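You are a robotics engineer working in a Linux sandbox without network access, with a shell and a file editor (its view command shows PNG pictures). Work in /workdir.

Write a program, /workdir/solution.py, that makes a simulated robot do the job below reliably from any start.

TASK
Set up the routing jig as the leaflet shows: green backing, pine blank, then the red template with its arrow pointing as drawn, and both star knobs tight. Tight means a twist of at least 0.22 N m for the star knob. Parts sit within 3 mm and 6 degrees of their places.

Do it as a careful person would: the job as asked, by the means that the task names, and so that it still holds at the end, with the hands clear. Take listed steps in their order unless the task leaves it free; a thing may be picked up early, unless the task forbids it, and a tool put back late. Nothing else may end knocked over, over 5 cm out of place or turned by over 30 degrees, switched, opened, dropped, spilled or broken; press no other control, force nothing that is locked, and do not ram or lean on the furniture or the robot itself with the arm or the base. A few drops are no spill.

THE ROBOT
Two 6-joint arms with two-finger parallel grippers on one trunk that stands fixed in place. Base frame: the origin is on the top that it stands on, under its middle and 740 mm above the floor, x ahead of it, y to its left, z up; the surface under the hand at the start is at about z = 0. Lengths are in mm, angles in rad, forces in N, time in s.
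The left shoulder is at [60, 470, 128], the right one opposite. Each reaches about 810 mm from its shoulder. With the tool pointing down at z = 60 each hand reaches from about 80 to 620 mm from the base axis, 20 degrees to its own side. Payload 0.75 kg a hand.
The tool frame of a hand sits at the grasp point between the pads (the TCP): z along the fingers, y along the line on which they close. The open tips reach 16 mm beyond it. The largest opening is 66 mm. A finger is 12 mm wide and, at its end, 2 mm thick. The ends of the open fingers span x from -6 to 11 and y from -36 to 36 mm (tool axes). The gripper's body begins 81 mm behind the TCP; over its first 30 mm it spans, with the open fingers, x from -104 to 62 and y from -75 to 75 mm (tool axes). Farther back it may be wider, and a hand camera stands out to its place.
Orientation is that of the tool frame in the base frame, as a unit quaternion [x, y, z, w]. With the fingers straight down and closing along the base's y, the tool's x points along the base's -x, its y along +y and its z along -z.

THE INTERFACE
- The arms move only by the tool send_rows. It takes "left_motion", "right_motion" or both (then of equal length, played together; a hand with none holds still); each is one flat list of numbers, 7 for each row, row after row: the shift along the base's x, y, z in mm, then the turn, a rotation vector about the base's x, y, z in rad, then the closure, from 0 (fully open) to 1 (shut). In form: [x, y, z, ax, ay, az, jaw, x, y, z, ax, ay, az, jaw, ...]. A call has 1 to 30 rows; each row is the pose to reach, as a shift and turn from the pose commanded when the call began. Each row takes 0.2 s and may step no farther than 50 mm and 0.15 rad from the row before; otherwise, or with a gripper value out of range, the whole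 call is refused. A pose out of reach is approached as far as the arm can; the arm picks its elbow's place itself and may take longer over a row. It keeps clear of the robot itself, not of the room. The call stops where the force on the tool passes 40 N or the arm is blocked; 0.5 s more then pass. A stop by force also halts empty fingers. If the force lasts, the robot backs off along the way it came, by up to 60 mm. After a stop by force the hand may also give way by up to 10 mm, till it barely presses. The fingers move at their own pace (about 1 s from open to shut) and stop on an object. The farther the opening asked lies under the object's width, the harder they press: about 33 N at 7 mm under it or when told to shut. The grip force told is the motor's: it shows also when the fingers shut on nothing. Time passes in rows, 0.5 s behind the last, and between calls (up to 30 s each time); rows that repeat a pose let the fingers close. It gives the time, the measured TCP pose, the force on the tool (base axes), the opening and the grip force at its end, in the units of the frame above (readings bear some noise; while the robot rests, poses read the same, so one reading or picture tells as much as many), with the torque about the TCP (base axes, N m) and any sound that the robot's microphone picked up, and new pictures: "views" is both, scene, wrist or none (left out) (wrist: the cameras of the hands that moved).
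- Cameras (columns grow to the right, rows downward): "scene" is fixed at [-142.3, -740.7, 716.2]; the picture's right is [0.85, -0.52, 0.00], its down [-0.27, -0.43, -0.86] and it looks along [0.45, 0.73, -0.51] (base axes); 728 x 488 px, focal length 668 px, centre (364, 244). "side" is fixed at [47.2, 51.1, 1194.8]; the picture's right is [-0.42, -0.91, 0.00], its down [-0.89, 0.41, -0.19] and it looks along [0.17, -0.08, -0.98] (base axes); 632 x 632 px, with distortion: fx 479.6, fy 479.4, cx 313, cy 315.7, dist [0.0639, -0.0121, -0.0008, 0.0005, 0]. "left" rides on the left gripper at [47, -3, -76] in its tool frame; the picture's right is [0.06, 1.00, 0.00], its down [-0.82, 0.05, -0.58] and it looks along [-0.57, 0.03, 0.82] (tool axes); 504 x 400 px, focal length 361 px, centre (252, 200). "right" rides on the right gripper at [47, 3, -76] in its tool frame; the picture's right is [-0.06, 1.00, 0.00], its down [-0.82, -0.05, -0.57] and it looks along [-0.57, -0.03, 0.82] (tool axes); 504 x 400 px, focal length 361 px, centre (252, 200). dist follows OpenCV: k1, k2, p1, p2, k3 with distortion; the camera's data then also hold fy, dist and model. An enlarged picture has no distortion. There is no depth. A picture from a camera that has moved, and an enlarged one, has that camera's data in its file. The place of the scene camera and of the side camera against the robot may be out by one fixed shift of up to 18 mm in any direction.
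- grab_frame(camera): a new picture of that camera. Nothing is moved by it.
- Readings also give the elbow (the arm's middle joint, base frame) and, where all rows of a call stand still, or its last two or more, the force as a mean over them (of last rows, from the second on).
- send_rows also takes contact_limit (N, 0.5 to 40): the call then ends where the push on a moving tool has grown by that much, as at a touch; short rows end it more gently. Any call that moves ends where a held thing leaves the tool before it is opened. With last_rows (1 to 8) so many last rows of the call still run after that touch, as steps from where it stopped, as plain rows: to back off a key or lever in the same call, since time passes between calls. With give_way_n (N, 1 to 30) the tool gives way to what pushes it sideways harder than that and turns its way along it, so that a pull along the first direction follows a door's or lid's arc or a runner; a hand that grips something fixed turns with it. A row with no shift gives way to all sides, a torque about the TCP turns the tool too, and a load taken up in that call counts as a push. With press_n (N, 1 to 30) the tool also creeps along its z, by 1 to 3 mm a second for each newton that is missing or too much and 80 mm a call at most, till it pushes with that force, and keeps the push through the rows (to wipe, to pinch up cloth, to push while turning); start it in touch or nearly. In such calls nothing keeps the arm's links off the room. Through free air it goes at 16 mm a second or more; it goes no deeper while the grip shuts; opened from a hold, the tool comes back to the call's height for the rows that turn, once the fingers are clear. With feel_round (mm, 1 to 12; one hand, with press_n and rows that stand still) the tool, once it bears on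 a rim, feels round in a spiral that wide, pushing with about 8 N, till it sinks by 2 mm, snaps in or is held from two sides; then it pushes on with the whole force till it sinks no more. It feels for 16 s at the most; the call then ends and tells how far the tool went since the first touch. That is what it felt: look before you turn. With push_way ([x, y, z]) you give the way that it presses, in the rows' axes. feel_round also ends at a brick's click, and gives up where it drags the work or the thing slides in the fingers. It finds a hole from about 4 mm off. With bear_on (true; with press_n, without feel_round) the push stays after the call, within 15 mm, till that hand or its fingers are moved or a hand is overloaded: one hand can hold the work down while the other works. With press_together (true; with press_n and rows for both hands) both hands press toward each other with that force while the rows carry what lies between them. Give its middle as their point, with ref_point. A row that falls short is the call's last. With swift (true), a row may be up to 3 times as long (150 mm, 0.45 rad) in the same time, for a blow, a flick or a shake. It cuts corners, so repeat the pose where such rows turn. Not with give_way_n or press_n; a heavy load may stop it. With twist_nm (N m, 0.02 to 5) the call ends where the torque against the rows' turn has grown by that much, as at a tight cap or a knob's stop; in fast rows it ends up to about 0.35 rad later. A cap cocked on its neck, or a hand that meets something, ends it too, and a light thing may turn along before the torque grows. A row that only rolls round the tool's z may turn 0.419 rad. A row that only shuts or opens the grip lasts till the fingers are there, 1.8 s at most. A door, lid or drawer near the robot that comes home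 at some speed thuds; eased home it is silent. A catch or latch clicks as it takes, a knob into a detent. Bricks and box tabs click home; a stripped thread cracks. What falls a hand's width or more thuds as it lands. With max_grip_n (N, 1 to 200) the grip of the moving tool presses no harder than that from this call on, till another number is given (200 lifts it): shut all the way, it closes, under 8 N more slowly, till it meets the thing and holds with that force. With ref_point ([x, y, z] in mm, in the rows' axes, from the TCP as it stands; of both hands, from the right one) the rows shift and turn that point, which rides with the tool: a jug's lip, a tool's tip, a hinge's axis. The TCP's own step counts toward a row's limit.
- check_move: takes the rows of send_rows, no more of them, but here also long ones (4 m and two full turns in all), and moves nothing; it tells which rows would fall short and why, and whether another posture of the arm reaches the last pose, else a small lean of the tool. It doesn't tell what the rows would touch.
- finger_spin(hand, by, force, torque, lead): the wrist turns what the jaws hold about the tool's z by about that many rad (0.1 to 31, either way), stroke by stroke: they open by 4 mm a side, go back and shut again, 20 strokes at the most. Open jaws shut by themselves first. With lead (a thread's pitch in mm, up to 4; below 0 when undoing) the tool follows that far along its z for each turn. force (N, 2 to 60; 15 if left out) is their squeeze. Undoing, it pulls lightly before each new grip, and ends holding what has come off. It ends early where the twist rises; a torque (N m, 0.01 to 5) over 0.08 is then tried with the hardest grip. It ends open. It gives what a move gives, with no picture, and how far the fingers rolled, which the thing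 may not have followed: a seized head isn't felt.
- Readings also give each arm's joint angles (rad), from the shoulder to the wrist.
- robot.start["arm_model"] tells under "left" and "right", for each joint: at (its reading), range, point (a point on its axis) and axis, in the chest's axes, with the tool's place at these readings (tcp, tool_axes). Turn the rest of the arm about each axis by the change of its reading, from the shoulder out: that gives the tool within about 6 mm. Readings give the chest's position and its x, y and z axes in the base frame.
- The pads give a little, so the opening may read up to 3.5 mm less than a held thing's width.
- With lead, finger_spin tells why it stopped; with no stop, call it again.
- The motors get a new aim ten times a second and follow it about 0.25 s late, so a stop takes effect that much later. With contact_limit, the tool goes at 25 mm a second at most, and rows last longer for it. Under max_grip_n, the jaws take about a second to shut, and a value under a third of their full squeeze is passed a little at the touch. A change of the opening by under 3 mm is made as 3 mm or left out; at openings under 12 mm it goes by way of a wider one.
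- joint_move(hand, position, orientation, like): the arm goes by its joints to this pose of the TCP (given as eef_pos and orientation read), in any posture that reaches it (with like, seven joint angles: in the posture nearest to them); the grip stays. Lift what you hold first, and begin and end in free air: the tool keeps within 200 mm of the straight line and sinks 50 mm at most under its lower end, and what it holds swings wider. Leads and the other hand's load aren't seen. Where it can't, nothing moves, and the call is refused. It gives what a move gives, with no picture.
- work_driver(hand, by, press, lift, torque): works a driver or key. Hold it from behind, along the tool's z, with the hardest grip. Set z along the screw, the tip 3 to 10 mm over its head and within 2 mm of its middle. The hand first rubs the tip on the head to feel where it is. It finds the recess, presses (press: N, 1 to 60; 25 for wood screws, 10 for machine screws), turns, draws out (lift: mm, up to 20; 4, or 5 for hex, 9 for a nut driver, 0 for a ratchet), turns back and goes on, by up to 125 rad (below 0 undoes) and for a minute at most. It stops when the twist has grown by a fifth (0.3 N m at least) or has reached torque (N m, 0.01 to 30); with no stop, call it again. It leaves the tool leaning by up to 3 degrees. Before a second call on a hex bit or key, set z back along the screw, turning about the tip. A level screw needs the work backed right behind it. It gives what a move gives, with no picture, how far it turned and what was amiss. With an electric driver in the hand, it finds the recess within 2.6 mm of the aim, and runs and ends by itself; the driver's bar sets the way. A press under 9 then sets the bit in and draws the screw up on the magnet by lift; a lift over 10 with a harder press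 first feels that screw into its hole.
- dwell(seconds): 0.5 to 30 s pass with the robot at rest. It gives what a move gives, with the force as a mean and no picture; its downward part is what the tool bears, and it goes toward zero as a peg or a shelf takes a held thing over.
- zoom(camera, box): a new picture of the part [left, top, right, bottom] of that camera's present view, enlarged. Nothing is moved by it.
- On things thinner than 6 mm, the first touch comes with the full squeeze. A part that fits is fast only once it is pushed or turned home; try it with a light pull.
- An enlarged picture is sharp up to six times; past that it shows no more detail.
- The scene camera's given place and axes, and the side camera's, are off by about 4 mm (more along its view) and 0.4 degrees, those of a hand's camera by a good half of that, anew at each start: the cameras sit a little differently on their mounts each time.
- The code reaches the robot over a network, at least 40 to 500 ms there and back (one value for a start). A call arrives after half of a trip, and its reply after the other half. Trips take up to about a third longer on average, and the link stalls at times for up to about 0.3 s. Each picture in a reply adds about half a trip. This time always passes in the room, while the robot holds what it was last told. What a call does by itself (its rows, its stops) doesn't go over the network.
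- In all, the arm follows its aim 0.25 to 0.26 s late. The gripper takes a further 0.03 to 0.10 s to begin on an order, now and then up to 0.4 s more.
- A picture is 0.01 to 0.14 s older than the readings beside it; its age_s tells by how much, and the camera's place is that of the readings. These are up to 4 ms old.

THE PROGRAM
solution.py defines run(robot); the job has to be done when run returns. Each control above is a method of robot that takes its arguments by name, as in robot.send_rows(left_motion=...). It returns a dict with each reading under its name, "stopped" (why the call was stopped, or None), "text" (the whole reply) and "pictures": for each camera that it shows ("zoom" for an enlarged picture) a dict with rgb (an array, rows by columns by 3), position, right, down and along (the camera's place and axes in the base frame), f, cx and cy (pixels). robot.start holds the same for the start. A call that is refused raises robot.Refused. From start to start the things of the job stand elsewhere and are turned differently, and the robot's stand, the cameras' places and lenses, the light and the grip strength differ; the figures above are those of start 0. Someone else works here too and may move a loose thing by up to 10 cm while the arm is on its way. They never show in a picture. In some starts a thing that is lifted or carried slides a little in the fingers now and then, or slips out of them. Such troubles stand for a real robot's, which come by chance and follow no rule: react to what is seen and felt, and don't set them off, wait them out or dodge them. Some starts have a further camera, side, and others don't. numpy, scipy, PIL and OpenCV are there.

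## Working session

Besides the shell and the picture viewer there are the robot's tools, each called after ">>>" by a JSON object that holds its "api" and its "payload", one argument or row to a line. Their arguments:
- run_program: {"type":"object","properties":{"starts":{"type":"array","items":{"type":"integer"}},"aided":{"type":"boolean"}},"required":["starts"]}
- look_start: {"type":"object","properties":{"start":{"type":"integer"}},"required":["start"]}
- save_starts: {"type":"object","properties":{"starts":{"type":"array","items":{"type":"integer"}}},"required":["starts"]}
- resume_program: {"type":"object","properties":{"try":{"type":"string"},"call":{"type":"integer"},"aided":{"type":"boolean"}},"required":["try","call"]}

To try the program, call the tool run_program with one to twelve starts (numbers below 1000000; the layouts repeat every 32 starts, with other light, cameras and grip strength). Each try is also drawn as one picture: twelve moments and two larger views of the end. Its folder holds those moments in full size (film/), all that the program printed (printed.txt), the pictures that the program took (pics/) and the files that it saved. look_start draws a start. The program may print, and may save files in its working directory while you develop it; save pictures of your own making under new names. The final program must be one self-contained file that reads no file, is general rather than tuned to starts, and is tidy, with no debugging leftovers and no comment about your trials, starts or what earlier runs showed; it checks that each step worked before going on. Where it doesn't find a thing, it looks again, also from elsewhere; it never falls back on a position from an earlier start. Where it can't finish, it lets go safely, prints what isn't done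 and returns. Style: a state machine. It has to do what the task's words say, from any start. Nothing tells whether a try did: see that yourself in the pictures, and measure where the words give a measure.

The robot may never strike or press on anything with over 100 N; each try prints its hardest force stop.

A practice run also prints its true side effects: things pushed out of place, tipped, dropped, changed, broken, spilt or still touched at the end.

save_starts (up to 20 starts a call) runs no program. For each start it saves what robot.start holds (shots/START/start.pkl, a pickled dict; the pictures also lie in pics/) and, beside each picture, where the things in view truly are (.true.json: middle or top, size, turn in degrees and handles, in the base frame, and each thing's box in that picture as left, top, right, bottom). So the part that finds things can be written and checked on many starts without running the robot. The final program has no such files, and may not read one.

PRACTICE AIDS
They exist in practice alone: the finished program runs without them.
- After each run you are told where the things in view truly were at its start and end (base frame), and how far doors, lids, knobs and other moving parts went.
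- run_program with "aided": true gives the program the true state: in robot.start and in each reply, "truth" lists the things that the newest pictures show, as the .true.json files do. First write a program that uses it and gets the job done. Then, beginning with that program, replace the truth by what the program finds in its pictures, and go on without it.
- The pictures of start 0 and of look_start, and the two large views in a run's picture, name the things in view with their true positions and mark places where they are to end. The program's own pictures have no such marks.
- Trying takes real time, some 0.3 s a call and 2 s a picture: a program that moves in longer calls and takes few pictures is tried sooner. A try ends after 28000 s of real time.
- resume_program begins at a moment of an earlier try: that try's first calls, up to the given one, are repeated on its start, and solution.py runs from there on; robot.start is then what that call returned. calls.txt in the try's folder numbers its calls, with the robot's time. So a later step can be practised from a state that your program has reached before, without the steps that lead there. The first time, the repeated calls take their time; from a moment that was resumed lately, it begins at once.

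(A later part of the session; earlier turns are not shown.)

```bash
cd /workdir; ls; wc -l src/*.py dev/*.py; cat src/10_geom.py src/20_arm.py
```

```text
dev
pics
runs
shots
solution.py
src
start0
tmp
    96 src/10_geom.py
   210 src/20_arm.py
   268 src/30_view.py
   144 src/40_things.py
   137 src/50_find.py
   110 src/55_detect.py
   289 src/60_plan.py
   383 src/70_job.py
    31 dev/an1.py
     9 dev/an10.py
    12 dev/an11.py
    15 dev/an12.py
    13 dev/an13.py
    11 dev/an14.py
    14 dev/an2.py
    28 dev/an3.py
     9 dev/an4.py
    22 dev/an5.py
     8 dev/an6.py
    12 dev/an7.py
    62 dev/an8.py
    27 dev/an9.py
    11 dev/bases.py
     6 dev/build.py
  1637 dev/core.py
    21 dev/cover.py
     9 dev/devrun.py
    32 dev/ef.py
    36 dev/exp2.py
    18 dev/exp3.py
    23 dev/exp4.py
    14 dev/exp5.py
    62 dev/fitbase.py
    30 dev/kin.py
    76 dev/lib.py
    12 dev/logger.py
    31 dev/plantest.py
    15 dev/tools_montage.py
  3943 total
import copy
import enum
import itertools
import math

import cv2
import numpy as np
from scipy.spatial.transform import Rotation

# ----------------------------------------------------------------------------
# Geometry. A pose is a 4 x 4 matrix; lengths are in mm, angles in rad.
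# ----------------------------------------------------------------------------

UP = np.array([0.0, 0.0, 1.0])
TOOL_DOWN = np.diag([-1.0, 1.0, -1.0])
rad = math.radians


def rot_x(a):
    c, s = math.cos(a), math.sin(a)
    return np.array([[1, 0, 0], [0, c, -s], [0, s, c]])


def rot_y(a):
    c, s = math.cos(a), math.sin(a)
    return np.array([[c, 0, s], [0, 1, 0], [-s, 0, c]])


def rot_z(a):
    c, s = math.cos(a), math.sin(a)
    return np.array([[c, -s, 0], [s, c, 0], [0, 0, 1]])


def rot_of(vector):
    return cv2.Rodrigues(np.asarray(vector, float))[0]


def vector_of(rotation):
    return Rotation.from_matrix(rotation).as_rotvec()


def pose(position=(0, 0, 0), rotation=None):
    m = np.eye(4)
    m[:3, 3] = position
    if rotation is not None:
        m[:3, :3] = rotation
    return m


def inverse(m):
    return pose(-m[:3, :3].T @ m[:3, 3], m[:3, :3].T)


def apply(m, points):
    return np.asarray(points, float) @ m[:3, :3].T + m[:3, 3]


def nudge(six):
    """The pose of a shift (first three) and a rotation vector (last three)."""
    return pose(six[:3], rot_of(six[3:]))


def six_of(m):
    return np.r_[m[:3, 3], vector_of(m[:3, :3])]


def shifted(m, shift):
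    return pose(shift) @ m


def raised(m, height):
    return shifted(m, UP * height)


def yaw_of(m):
    return math.atan2(m[1, 0], m[0, 0])


def lean_of(m):
    """The angle between a pose's z axis and the vertical."""
    return math.acos(np.clip(m[2, 2], -1, 1))


def wrap(angle, period=2 * math.pi):
    return (angle + period / 2) % period - period / 2


def unit(v):
    v = np.asarray(v, float)
    return v / np.maximum(np.linalg.norm(v, axis=-1, keepdims=True), 1e-9)


def tool_axes(yaw, pitch=0.0, roll=0.0):
    """Fingers down, turned by yaw; a pitch above 0 swings them to the camera's side."""
    return rot_z(yaw) @ rot_y(pitch) @ rot_x(roll) @ TOOL_DOWN


# ----------------------------------------------------------------------------
# The arm: kinematics, and moves that allow for its sag and friction.
# ----------------------------------------------------------------------------

JOINTS = [0, 1, 3, 4, 5, 6]
FULL_OPENING = 66.0


class Stopped(Exception):
    """A move ended early: the arm met something, or its load left the fingers."""


class Chain:
    """Closed-form kinematics of one arm, with the sizes that the robot tells."""

    def __init__(self, model, chest):
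        points = np.array(model["point"]) + chest
        self.shoulder = points[1]
        self.sign = math.copysign(1, model["axis"][0][2])
        self.upper = np.linalg.norm(points[3] - points[1])
        self.fore = np.linalg.norm(points[5] - points[3])
        self.hand = np.linalg.norm(np.array(model["tcp"]) + chest - points[5])
        upper = rot_z(-self.sign * model["at"][0]) @ (points[3] - points[1])
        self.crank = math.atan2(upper[0], upper[2]) - model["at"][1]
        self.limits = np.array(model["range"])[JOINTS]

    def links(self, q):
        """The elbow, the wrist and the tool's pose."""
        s = self.sign
        turn = rot_z(s * q[0])
        elbow = self.shoulder + turn @ rot_y(q[1] + self.crank)[:, 2] * self.upper
        fore = turn @ rot_y(q[1] + q[2])
        wrist = elbow + fore[:, 2] * self.fore
        axes = fore @ rot_z(s * q[3]) @ rot_y(q[4]) @ rot_z(s * q[5])
        return elbow, wrist, pose(wrist + axes[:, 2] * self.hand, axes)

    def forward(self, q):
        return self.links(q)[2]

    def solve(self, tool):
        """The joint angles of a tool pose, or None where the arm is too short."""
        s = self.sign
        w = tool[:3, 3] - tool[:3, 2] * self.hand - self.shoulder
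        heading, out = math.atan2(w[1], w[0]), math.hypot(w[0], w[1])
        cosine = (w @ w - self.upper ** 2 - self.fore ** 2) / (2 * self.upper * self.fore)
        if abs(cosine) > 1:
            return None
        bend = math.acos(cosine)
        upper = math.atan2(out, w[2]) - math.atan2(
            self.fore * math.sin(bend), self.upper + self.fore * cosine)
        r = (rot_z(heading) @ rot_y(upper + bend)).T @ tool[:3, :3]
        return np.array([s * heading, upper - self.crank, bend + self.crank,
                         s * math.atan2(r[1, 2], r[0, 2]), math.acos(np.clip(r[2, 2], -1, 1)),
                         s * math.atan2(r[2, 1], -r[2, 0])])

    def sag(self, q):
        """How far the arm's own weight draws each joint from its command."""
        elbow, wrist, tool = self.links(q)
        out = rot_z(self.sign * q[0])[:, 0]
        hand = tool[:3, 3] - 125 * tool[:3, 2] - 15 * tool[:3, 0]
        beyond_elbow = ((wrist - elbow) / 2 + hand - elbow) @ out
        beyond_shoulder = beyond_elbow + 2.8 * (elbow - self.shoulder) @ out
        return np.array([0, 2.2e-5 * beyond_shoulder, 2.2e-5 * beyond_elbow, 0, 0, 0])


class Arm:
    """One arm. Its methods take and give true poses, not those that the motors read."""

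    def __init__(self, robot, side):
        self.robot, self.side = robot, side
        self.chain = Chain(robot.start["arm_model"][side], np.array(robot.start["chest position"]))
        self.offset = np.zeros(6)       # true joint angles less the readings
        self.play = np.array([4.0, 10.0, 8.0, 2.5, 2.0, 6.0]) / 1000
        self.wind = np.zeros(6)         # how far each command leads its joint
        self.opening = FULL_OPENING
        self.grey = np.zeros(3)         # the bench's colour in this hand's camera
        self.read(robot.start)
        self.mount = inverse(self.tool) @ told_pose(robot.start["pictures"][side])
        self.first_mount = self.mount   # the camera's pose in the tool's frame, before calibration

    def read(self, reply):
        """Take in a reply. The joint angles are coarse and the told axes noisy: blend them."""
        q = np.array(reply[self.side + "_joint angles"])[JOINTS]
        told = pose(reply[self.side + "_eef_pos"],
                    Rotation.from_quat(reply[self.side + "_orientation"]).as_matrix())
        back = inverse(self.chain.forward(q))
        slope = np.array([six_of(back @ self.chain.forward(q + step)) for step in np.eye(6) * 1e-4]).T / 1e-4
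        weight = 1 / np.array([0.12, 0.12, 0.12, 0.002, 0.002, 0.002])
        self.q = q + np.linalg.lstsq(np.vstack([slope * weight[:, None], np.eye(6) / 0.0007]),
                                     np.r_[six_of(back @ told) * weight, np.zeros(6)], rcond=None)[0]
        self.reply = reply
        self.width = reply[self.side + "_grip_width"]
        self.force = np.array(reply[self.side + "_force"])

    @property
    def tool(self):
        return self.chain.forward(self.q + self.offset)

    def joints_for(self, tool, margin=0.06):
        """The readings at which the tool truly has this pose; None if out of range."""
        q = self.chain.solve(tool)
        if q is None:
            return None
        q = q - self.offset
        low, high = self.chain.limits.T
        awkward = q[2] - self.chain.crank < 0.25 or q[4] < 0.25 or abs(q[3]) > 1.7
        return None if awkward or (q < low + margin).any() or (q > high - margin).any() else q

    def follow(self, path, opening=None, rest=1, relax=True, **options):
        """Run through a list of joint readings, each joint's command leading it by its friction.

        With relax, a last row takes that lead back, so that the joints do not creep on.
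        """
        opening = self.opening if opening is None else opening
        jaw = float(np.clip(1 - opening / FULL_OPENING, 0, 1))
        previous, wind, commands = self.q, self.wind, []
        first = last = self.chain.forward(previous + wind - self.chain.sag(previous))
        for q in path:
            wind = np.clip(wind + self.play * (q - previous) / 0.0005, -self.play, self.play)
            commands.append(q + wind - self.chain.sag(q))
            previous = q
        commands += commands[-1:] * rest + [commands[-1] - wind] * relax
        rows = []
        for command in commands:
            aim = self.chain.forward(command)
            shift, turn = aim[:3, 3] - last[:3, 3], vector_of(last[:3, :3].T @ aim[:3, :3])
            parts = math.ceil(max(np.linalg.norm(shift) / 48, np.linalg.norm(turn) / 0.145, 1))
            for t in np.arange(1, parts + 1) / parts:
                rows += [*(last[:3, 3] + shift * t - first[:3, 3]),
                         *vector_of(last[:3, :3] @ rot_of(turn * t) @ first[:3, :3].T), jaw]
            last = aim
        reply = self.robot.send_rows(**{self.side + "_motion": [float(v) for v in rows],
                                        "views": "none", **options})
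        self.opening = opening
        self.read(reply)
        self.wind = np.clip(wind + previous - self.q, -self.play, self.play) - wind * relax
        if reply["stopped"]:
            self.wind = self.chain.sag(self.q)
            raise Stopped(reply["stopped"])
        return reply

    def learn_play(self):
        """Rock all joints to and fro to learn how far friction lets each one trail."""
        middle, swing = self.q, np.array([1, -1, -1, 1, 1, 1]) * 0.02
        misses = []
        for way in (1, -1, 1, -1):
            goal = middle + way * swing
            self.follow([self.q + (goal - self.q) * t for t in (1 / 3, 2 / 3, 1)], relax=False)
            misses.append((goal - self.q) * np.sign(way * swing))
        before = self.play
        self.play = np.clip(before + np.mean(misses[1:], axis=0) / 2, 0.0005, 0.03)
        self.wind = -np.sign(swing) * self.play

    def swing(self, start, goal, step=40.0):
        """The joint readings along a way that swings round the shoulder."""
        chain, ends = self.chain, []
        for q in (start, goal):
            m, back = chain.forward(q), rot_z(-chain.sign * q[0])
            ends.append((back @ (m[:3, 3] - chain.shoulder), back @ m[:3, :3] @ rot_z(-chain.sign * q[5])))
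        lean, change = vector_of(ends[0][1].T @ ends[1][1]), goal - start
        length = math.hypot(change[0] * max(ends[0][0][0], ends[1][0][0]), np.linalg.norm(ends[1][0] - ends[0][0]))
        turn = math.hypot(change[0] - change[5], np.linalg.norm(lean))
        count = math.ceil(max(length, turn * 320, 1) / step)
        path = []
        for t in np.arange(1, count + 1) / count:
            q = start + t * change
            heading = rot_z(chain.sign * q[0])
            between = chain.solve(pose(chain.shoulder + heading @ (ends[0][0] * (1 - t) + ends[1][0] * t),
                                       heading @ ends[0][1] @ rot_of(lean * t) @ rot_z(chain.sign * q[5])))
            if between is not None:
                between[5] = q[5] + wrap(between[5] - q[5])
            path.append(q if between is None else between)
        return path

    def travel(self, stops, opening=None):
        """Go through free air by way of some joint readings."""
        path, start = [], self.q
        for goal in stops:
            path += self.swing(start, goal) + [goal]
            start = goal
        while len(path) > 18:
            self.follow(path[:15], opening, rest=0, relax=False)
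            path = path[15:]
        return self.follow(path, opening, rest=0)

    def line(self, tool, speed=15.0, **options):
        """Move straight to a pose, by at most speed mm a row."""
        start = self.tool
        shift, turn = tool[:3, 3] - start[:3, 3], vector_of(start[:3, :3].T @ tool[:3, :3])
        count = min(24, math.ceil(max(np.linalg.norm(shift) / speed, np.linalg.norm(turn) / 0.08, 1)))
        path = [self.chain.solve(pose(start[:3, 3] + shift * t, start[:3, :3] @ rot_of(turn * t)))
                for t in np.arange(1, count + 1) / count]
        return self.follow([q - self.offset for q in path if q is not None] or [self.q], **options)

    def miss(self, tool, points):
        """How far points that ride with the tool lie sideways from their places at this pose."""
        return np.linalg.norm((apply(self.tool, points) - apply(tool, points))[:, :2], axis=1).max()

    def grip(self, opening):
        return self.follow([self.q], opening, rest=2, relax=False)

    def picture(self):
        return self.robot.grab_frame(camera=self.side)["pictures"][self.side]


def told_pose(picture):
    u, _, vt = np.linalg.svd(np.array([picture[k] for k in ("right", "down", "along")]).T)
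    return pose(picture["position"], u @ vt)
```

```bash
cd /workdir; cat src/70_job.py; cat dev/devrun.py dev/logger.py dev/build.py
```

```text
# ----------------------------------------------------------------------------
# The job, as a state machine.
# ----------------------------------------------------------------------------

class Step:
    """One part's place on the base, and three heights over it: where the part hangs clear,
    where it enters its close fit, and where the fingers let it go."""

    def __init__(self, name, kind, goal, hover, entry, release):
        self.name, self.kind, self.goal = name, kind, goal
        self.hover, self.entry, self.release = hover, entry, release
        self.thing = None


PEG_DEPTH = 12.0


def leaflet_steps():
    """The leaflet's steps in their order. The template's arrow points right when the fence is at the back."""
    right = rot_z(-math.pi / 2)
    sides = ("left", "right")
    return ([Step("fence", FENCE, pose([38.4, 0, 24], right), 26, 11, 0.5)]
            + [Step(side + " peg", PEG, pose([*hole, 40 - PEG_DEPTH]), 27, PEG_DEPTH, 0.5)
               for side, hole in zip(sides, PEG_HOLES)]
            + [Step("backing", BACKING, pose([-0.4, 0, 12], right), 66, 28, 21.5),
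               Step("blank", BLANK, pose([-0.4, 0, 31], right), 54, 16, 4),
               Step("template", TEMPLATE, pose([0, 0, 39], right), 38, 26, 1.5)]
            + [Step(side + " collar", COLLAR, pose([*stud, 49]), 30, 18, 1) for side, stud in zip(sides, STUDS)]
            + [Step(side + " knob", KNOB, pose([*stud, 73]), 20, 8, 7) for side, stud in zip(sides, STUDS)])


# Poses for the first look round: the TCP, then yaw, pitch and roll in degrees.
SURVEY = {
    "left": [((260, 300, 300), -20, 0, 0), ((380, 470, 300), 150, 25, 0), ((330, 260, 230), 80, 5, 0),
             ((300, 330, 220), -100, 0, 0), ((400, 330, 290), -170, 20, 0), ((190, 190, 310), -170, 20, 0),
             ((260, 110, 290), -100, 5, 0)],
    "right": [((400, -130, 280), -110, 25, 0), ((230, -20, 230), 10, 0, 20), ((230, -130, 270), 60, 0, 0),
              ((300, -30, 220), 115, -10, 0), ((380, -70, 240), 170, 10, 0)]}
PARKED = {"left": pose([300, 450, 290], tool_axes(0)), "right": pose([290, -370, 310], tool_axes(0))}
COUNTS = {TEMPLATE: 1, BACKING: 1, BLANK: 1, FENCE: 1, PEG: 2, COLLAR: 2, KNOB: 2}

State = enum.Enum("State", "SURVEY CHOOSE SEARCH APPROACH GRASP CARRY INSERT TIGHTEN SET_DOWN CHECK "
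                           "RECOVER INSPECT FINISH END")


class Job:
    def __init__(self, robot):
        self.robot = robot
        self.arms = self.left, self.right = Arm(robot, "left"), Arm(robot, "right")
        self.steps = leaflet_steps()
        self.calibration = self.bench = self.step = self.plan = None
        self.held = None        # the pose of the held thing in the tool's frame
        self.parked = set()
        self.troubles = 0
        self.searches = 0

    def run(self):
        state = State.SURVEY
        while state is not State.END:
            note("STATE", state.name, self.step and self.step.name, "t", self.left.reply["time"], self.right.reply["time"])
            try:
                state = getattr(self, state.name.lower())()
            except Stopped as stop:
                print("A move was stopped:", stop)
                state = State.RECOVER
            if self.troubles > 12 and state is not State.END:
                state = State.FINISH

    # --- Moving and looking

    def go(self, arm, tool, opening=None):
        """Bring a hand to a pose through the air, with the other arm out of the way."""
        for other in self.arms:
            if other is not arm and other not in self.parked:
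                self.park(other)
        self.parked.discard(arm)
        self.fly(arm, tool, opening)

    def fly(self, arm, tool, opening=None):
        load = None if self.held is None else apply(self.held, self.step.kind.points)
        solids = self.bench.solids(*([] if load is None else [self.plan.thing]))
        stops = route(arm, tool, solids, max(arm.width, opening or 0), load)
        note("route", len(stops))
        arm.travel(stops, opening)

    def park(self, arm):
        self.fly(arm, PARKED[arm.side], FULL_OPENING)
        self.parked.add(arm)

    def look(self, arm, tag=""):
        self.robot.tag = tag
        return View(arm, arm.picture(), arm.q, arm.width)

    def look_at(self, arm, point, distance, heading=None):
        tool = viewpoint(arm, point, distance, self.bench.solids(), heading)
        if tool is None:
            return []
        self.go(arm, tool, FULL_OPENING)
        return [self.look(arm, "at")]

    def tour(self, arm):
        """Take pictures from all of an arm's survey poses."""
        shots = []
        for place, *angles in SURVEY[arm.side]:
            tool = pose(place, tool_axes(*np.radians(angles)))
            if arm.joints_for(tool, 0.0) is None:
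                continue
            if self.bench:
                self.go(arm, tool, FULL_OPENING)
            else:
                arm.travel([arm.joints_for(tool, 0.0)], FULL_OPENING)
            self.robot.tag = "view"
            shots.append((arm.picture(), arm.q))
        return shots

    def take_stock(self, kind, views, floors):
        """Add the loose things of a kind that the views show, in place of those thought to be there."""
        solids = self.bench.solids(fixed_only=True)
        wanted = COUNTS[kind] - sum(thing.kind is kind and not thing.loose for thing in self.bench.things)
        found = [Thing(kind, level(kind, fit.pose)) for fit in detect(kind, views, solids, floors)[:wanted]]
        for old in [thing for thing in self.bench.things if thing.kind is kind and thing.loose]:
            self.bench.things.remove(old)
            if len(found) < wanted and all(np.linalg.norm((old.pose - new.pose)[:3, 3]) > 15 for new in found):
                found.append(old)
        self.bench.things += found
        note("stock", kind.name, [np.round(apply(t.pose, kind.middle), 1) for t in found])

    def add_fixture(self, kind, place):
        self.bench.things.append(Thing(kind, place))
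        self.bench.things[-1].loose = False

    def jig_hulls(self):
        """What stands on the base and may hide its edges."""
        hulls = [apply(self.calibration.base, hull) for hull in BASE.hulls[1:]]
        return hulls + [apply(step.thing.pose, step.kind.hulls[0]) for step in self.steps if step.thing]

    def measure_held(self, view, slide=2.5):
        """Find how the thing sits in the fingers, which fix its middle plane."""
        kind = self.step.kind
        carry = carried(inverse(self.held) @ pose(PAD))
        spin = 6 if kind is KNOB else 0.7
        spread = carry @ spread_of(slide, 0.5, slide, 1.0, slide * 1.5, spin) @ carry.T
        fit = Fit(kind, view.tool @ self.held, spread, [view], tries=60)
        note("held", np.round(six_of(inverse(view.tool) @ fit.pose @ inverse(self.held)) * [1, 1, 1, 57.3, 57.3, 57.3], 2),
             "s%.2f n%.2f" % (fit.support, fit.seen), "w", view.arm.width)
        keep(view, kind, fit.pose)
        if fit.support > 0.5:
            self.held = inverse(view.tool) @ fit.pose
        return fit.support > 0.5

    def holding(self):
        return self.plan.grasp.width - 5 < self.plan.arm.width < self.plan.grasp.width + 3

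    def tool_for(self, target):
        """The tool's pose that brings the held thing to a target; a round thing may have any spin."""
        if self.step.kind.round:
            spin = (target @ self.plan.grasp.tool)[:3, :3] @ self.held[:3, :3]
            axis = np.cross(spin[:, 2], target[:3, 2])
            target = pose(target[:3, 3], rot_of(unit(axis) * math.asin(min(np.linalg.norm(axis), 1))) @ spin)
        return target @ inverse(self.held)

    def align(self, arm, tool, points, within, drops):
        """Come down to a pose in steps, correcting at each, till the points lie close enough sideways."""
        for drop in drops:
            arm.line(raised(tool, drop), 12)
            note("align", drop, np.round(six_of(arm.tool @ inverse(pose(tool[:3, 3], tool[:3, :3])))[3:] * 57.3, 2),
                 np.round(arm.tool[:3, 3] - tool[:3, 3], 2), round(arm.miss(tool, points), 2), np.round(arm.force))
            if arm.miss(tool, points) < within and drop < 3:
                break

    # --- The states

    def survey(self):
        """Raise both hands, look round, calibrate on the base, and find all parts."""
        for arm in (self.right, self.left):
            tool, shoulder = arm.tool, arm.chain.shoulder
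            out = (tool[:3, 3] - shoulder) * [1, 1, 0]
            up = pose(shoulder * [1, 1, 0] + out * min(1, 400 / np.linalg.norm(out)) + UP * 300, tool[:3, :3])
            stops = [up, PARKED["right"]] if arm is self.right else [up]
            arm.travel([arm.joints_for(stop, 0.0) for stop in stops], FULL_OPENING)
            arm.learn_play()
        self.parked.add(self.right)
        views = learn_camera(self.left, self.tour(self.left))
        self.calibration = Calibration(self.arms, rough_base(views)[1])
        self.calibration.learn(views)
        self.bench = Bench(self.calibration)
        leaflet = find_leaflet(self.calibration.base, views)
        self.add_fixture(LEAFLET, leaflet.pose)
        more = learn_camera(self.right, self.tour(self.right))
        self.calibration.learn(more)
        views += more
        self.bench.things[0].pose = find_leaflet(self.calibration.base, views).pose
        for fit in detect(HOLDER, views, self.bench.solids(), [0])[:1]:
            self.add_fixture(HOLDER, level(HOLDER, fit.pose))
        for kind in COUNTS:
            self.take_stock(kind, views, [12 if kind is TEMPLATE else 0])
        for thing in list(self.bench.things):
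            if thing.kind is TEMPLATE:
                self.add_fixture(REST, raised(thing.pose, -TEMPLATE.height))
        note("calib", np.round(self.calibration.base[:2, 3], 1), len(self.calibration.sightings), self.left.play, self.right.play)
        return State.CHOOSE

    def choose(self):
        """Plan the first step that is still to do."""
        self.step = next((step for step in self.steps if not step.thing), None)
        if self.step is None:
            return State.INSPECT
        plans = [Planner(self.bench, thing, self.step).plan() for thing in self.bench.things
                 if thing.kind is self.step.kind and thing.loose]
        if not any(plans):
            return State.SEARCH
        self.plan = min(filter(None, plans), key=lambda plan: plan.cost)
        self.plan.thing.pose = self.plan.seen_as
        note("plan", self.plan.arm.side, round(self.plan.cost, 2), self.plan.installs, np.round(self.plan.seen_as[:3, 3]),
             np.round(self.plan.grasp.tool[:3, 3], 1), np.round(self.plan.target[:3, 3]))
        return State.APPROACH

    def search(self):
        """Look for the step's part: first round where it was last, then all over the bench."""
        self.troubles += 1
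        kind, plan = self.step.kind, self.plan
        if plan and plan.thing.kind is kind and plan.thing not in self.bench.things and plan.thing.loose:
            count = len(self.bench.things)
            self.plan = None
            self.take_stock(kind, self.look_at(plan.arm, plan.thing.pose[:3, 3] * [1, 1, 0], 330), [0, 19])
            if len(self.bench.things) > count:
                return State.CHOOSE
        views = [View(arm, picture, q, FULL_OPENING) for arm in self.arms for picture, q in self.tour(arm)]
        for other in COUNTS:
            self.take_stock(other, views, [0, 12, 19] if other in (kind, TEMPLATE) else [0])
        return State.CHOOSE

    def sight_part(self, spread):
        """Measure the planned part from where the hand is; forget it if it is not there."""
        plan, kind = self.plan, self.step.kind
        view = self.look(plan.arm, "near")
        fit = Fit(kind, plan.thing.pose, spread, [view], tries=40)
        note("near", np.round(six_of(inverse(plan.thing.pose) @ fit.pose) * [1, 1, 1, 57.3, 57.3, 57.3], 2), "s%.2f n%.2f" % (fit.support, fit.seen))
        keep(view, kind, fit.pose)
        if fit.support < 0.55:
            self.bench.things.remove(plan.thing)
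            return False
        plan.thing.pose = fit.pose if not kind.round else level(kind, fit.pose)
        return True

    def approach(self):
        """Hover over the part and measure it from near by."""
        plan = self.plan
        self.go(plan.arm, plan.thing.pose @ plan.grasp.tool @ pose(-UP * APPROACH), FULL_OPENING)
        tilt = 0.7 if lean_of(plan.thing.pose) < 0.01 else 2.5
        if not self.sight_part(spread_of(2, 2, 0.8, tilt, tilt, 8 if self.step.kind is KNOB else 2)):
            return State.SEARCH
        return State.GRASP

    def grasp(self):
        """Lower the fingers round the part, shut them and lift it."""
        plan, arm = self.plan, self.plan.arm
        tool = plan.thing.pose @ plan.grasp.tool
        depth = max(16 - apply(inverse(tool) @ plan.thing.pose, self.step.kind.hulls[0])[:, 2].min(), 0)
        ready = tool @ pose(-UP * min(depth + 5, 25))
        arm.line(ready, 12, opening=plan.grasp.opening)
        if arm.miss(ready, [PAD]) > 0.8:
            arm.line(ready @ pose(UP * 2))
        arm.line(tool, 8)
        if np.linalg.norm(apply(arm.tool, PAD) - apply(tool, PAD)) > 0.9:
            arm.line(tool)
        note("at grasp", np.round(six_of(inverse(tool) @ arm.tool) * [1, 1, 1, 57.3, 57.3, 57.3], 2), np.round(arm.force))
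        arm.grip(0)
        note("shut", arm.width, np.round(six_of(inverse(tool) @ arm.tool) * [1, 1, 1, 57.3, 57.3, 57.3], 2))
        if not self.holding():
            self.troubles += 1
            arm.grip(plan.grasp.opening)
            arm.line(tool @ pose(-UP * APPROACH))
            return State.APPROACH
        self.held = inverse(plan.grasp.tool)
        self.held[:3, 3] += (inverse(arm.tool) @ plan.thing.pose - self.held)[:3, 3] * [1, 0, 1]
        arm.line(raised(arm.tool, 16), 6, rest=0, relax=False)
        arm.line(raised(tool, 40))
        self.measure_held(self.look(arm, "lifted"), 1.5)
        return State.CARRY

    def carry(self):
        plan = self.plan
        self.go(plan.arm, self.tool_for(raised(plan.target, self.step.hover if plan.installs else 25)))
        if not self.holding():
            return State.RECOVER
        return State.INSERT if plan.installs else State.SET_DOWN

    def let_go(self, height):
        arm = self.plan.arm
        self.plan.thing.pose, self.held = arm.tool @ self.held, None
        arm.grip(self.plan.grasp.opening)
        arm.line(arm.tool @ pose(-UP * height), 12)

    def set_down(self):
        """Stand the part on a free spot, to take it again with another grasp or the other hand."""
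        plan, arm = self.plan, self.plan.arm
        self.measure_held(self.look(arm, "hover"))
        tool = self.tool_for(plan.target)
        arm.line(raised(tool, 4), 12)
        arm.line(raised(tool, -1.5), 3)
        note("set", np.round(arm.tool[:3, 3] - tool[:3, 3], 2), np.round(arm.force))
        self.let_go(APPROACH)
        plan.thing.pose = level(self.step.kind, plan.thing.pose)
        return State.CHOOSE

    def insert(self):
        """Line the part up with its place, by one picture of both, and lower it in."""
        plan, arm, step, kind = self.plan, self.left, self.step, self.step.kind
        in_base = inverse(self.calibration.base) @ plan.target
        for attempt in range(3):
            view = self.look(arm, "hover")
            self.measure_held(view)
            hulls = self.jig_hulls() + [apply(view.tool @ self.held, hull) for hull in kind.hulls]
            fit = Fit(BASE, self.calibration.base, spread_of(0.7, 0.7, 0.5, 0.1, 0.1, 0.2), [view], hulls)
            note("base", np.round(six_of(inverse(self.calibration.base) @ fit.pose) * [1, 1, 1, 57.3, 57.3, 57.3], 2), "s%.2f n%.2f" % (fit.support, fit.seen))
            keep(view, BASE, fit.pose)
            target = (fit.pose if fit.support > 0.6 else self.calibration.base) @ in_base
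            tool = self.tool_for(target)
            ends = apply(self.held, [[x * kind.size[0] * (not kind.round), 0, -kind.height] for x in (-0.4, 0.4)])
            if step.hover - step.entry > 25:
                self.align(arm, raised(tool, step.hover - 6), ends, 0.8, (2, 0))
            self.align(arm, raised(tool, step.entry + 2), ends, 0.4, (3, 1.5, 0.5, 0))
            depth = max(step.entry - 6, step.release)
            for height in sorted({depth, step.release}, reverse=True):
                arm.line(raised(tool, height), 3)
                short = arm.tool[2, 3] - tool[2, 3] - height
                note("down", height, np.round(arm.tool[:3, 3] - raised(tool, height)[:3, 3], 2), np.round(arm.force))
                if short > 2:
                    break
            else:
                self.measure_held(self.look(arm, "down"))
                note("reached", np.round(six_of(inverse(target) @ arm.tool @ self.held) * [1, 1, 1, 57.3, 57.3, 57.3], 2))
                if kind is KNOB:
                    return State.TIGHTEN
                self.let_go(step.hover - step.release + 15)
                return State.CHECK
            arm.line(raised(tool, step.hover))
        self.troubles += 20
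        return State.FINISH

    def tighten(self):
        arm = self.left
        arm.line(raised(arm.tool, -3), 2)
        for _ in range(4):
            reply = self.robot.finger_spin(hand="left", by=31, force=20, torque=0.35, lead=1.0)
            arm.read(reply)
            note("spin", reply["text"], arm.tool[:3, 3] - self.plan.target[:3, 3])
            self.look(arm, "spun")
            if "twist" in reply["text"].split("\n")[0]:
                break
        arm.opening, arm.wind = self.plan.grasp.opening, np.zeros(6)
        self.let_go(40)
        return State.CHECK

    def check(self):
        """See that the part lies in its place."""
        plan, step = self.plan, self.step
        self.left.grip(FULL_OPENING)
        view = self.look(self.left, "placed")
        fit = Fit(step.kind, plan.target, spread_of(1.5, 1.5, 3, 2, 2, 20 if step.kind is KNOB else 1), [view], tries=60)
        note("placed", np.round(six_of(inverse(plan.target) @ fit.pose) * [1, 1, 1, 57.3, 57.3, 57.3], 2), "s%.2f n%.2f" % (fit.support, fit.seen))
        keep(view, step.kind, fit.pose)
        plan.thing.pose, plan.thing.loose, step.thing = plan.target, False, plan.thing
        return State.CHOOSE

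    def recover(self):
        self.troubles += 20
        return State.FINISH

    def inspect(self):
        self.look_at(self.left, apply(self.calibration.base, [0, 0, 30]), 300)
        return State.FINISH

    def finish(self):
        undone = [step.name for step in self.steps if not step.thing]
        print("Not done: " + ", ".join(undone) if undone else "The jig is set up.")
        return State.END


def run(robot):
    Job(robot).run()
_out=open('out.txt','w'); _kept=[]
np.set_printoptions(precision=2,suppress=True,linewidth=170)
def note(*a): print(*a,file=_out,flush=True)
def keep(view,kind,T): _kept.append((len(_R.log)-1,kind.name,inverse(view.pose)@T))
def run(robot):
    global _R
    _R=Rec(robot)
    try: Job(_R).run()
    finally: _R.save(); _pk.dump(_kept,open('kept.pkl','wb'))
import pickle as _pk, time as _tm
class Rec:
    def __init__(s,robot): s._r=robot; s.log=[]; s.start=robot.start; s.Refused=robot.Refused; s.tag=None
    def __getattr__(s,n):
        f=getattr(s._r,n)
        def g(**k):
            r=f(**k); s.log.append(dict(name=n,args=k,r=r,tag=s.tag)); return r
        return g
    def save(s):
        def slim(r):
            r=dict(r); r['pictures']={c:{**p,'rgb':cv2.imencode('.png',p['rgb'])[1]} for c,p in (r.get('pictures') or {}).items()}; return r
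        _pk.dump(dict(start=slim(s.start),log=[{**l,'r':slim(l['r'])} for l in s.log]),open('log.pkl','wb'))
import sys,glob
parts=sorted(glob.glob('/workdir/src/[0-9]*.py'))
s=''.join(open(p).read() for p in parts)
open('/workdir/dev/core.py','w').write(s)
for e in sys.argv[1:]: s+='\n'+open(e).read()
open('/workdir/solution.py','w').write(s)
```

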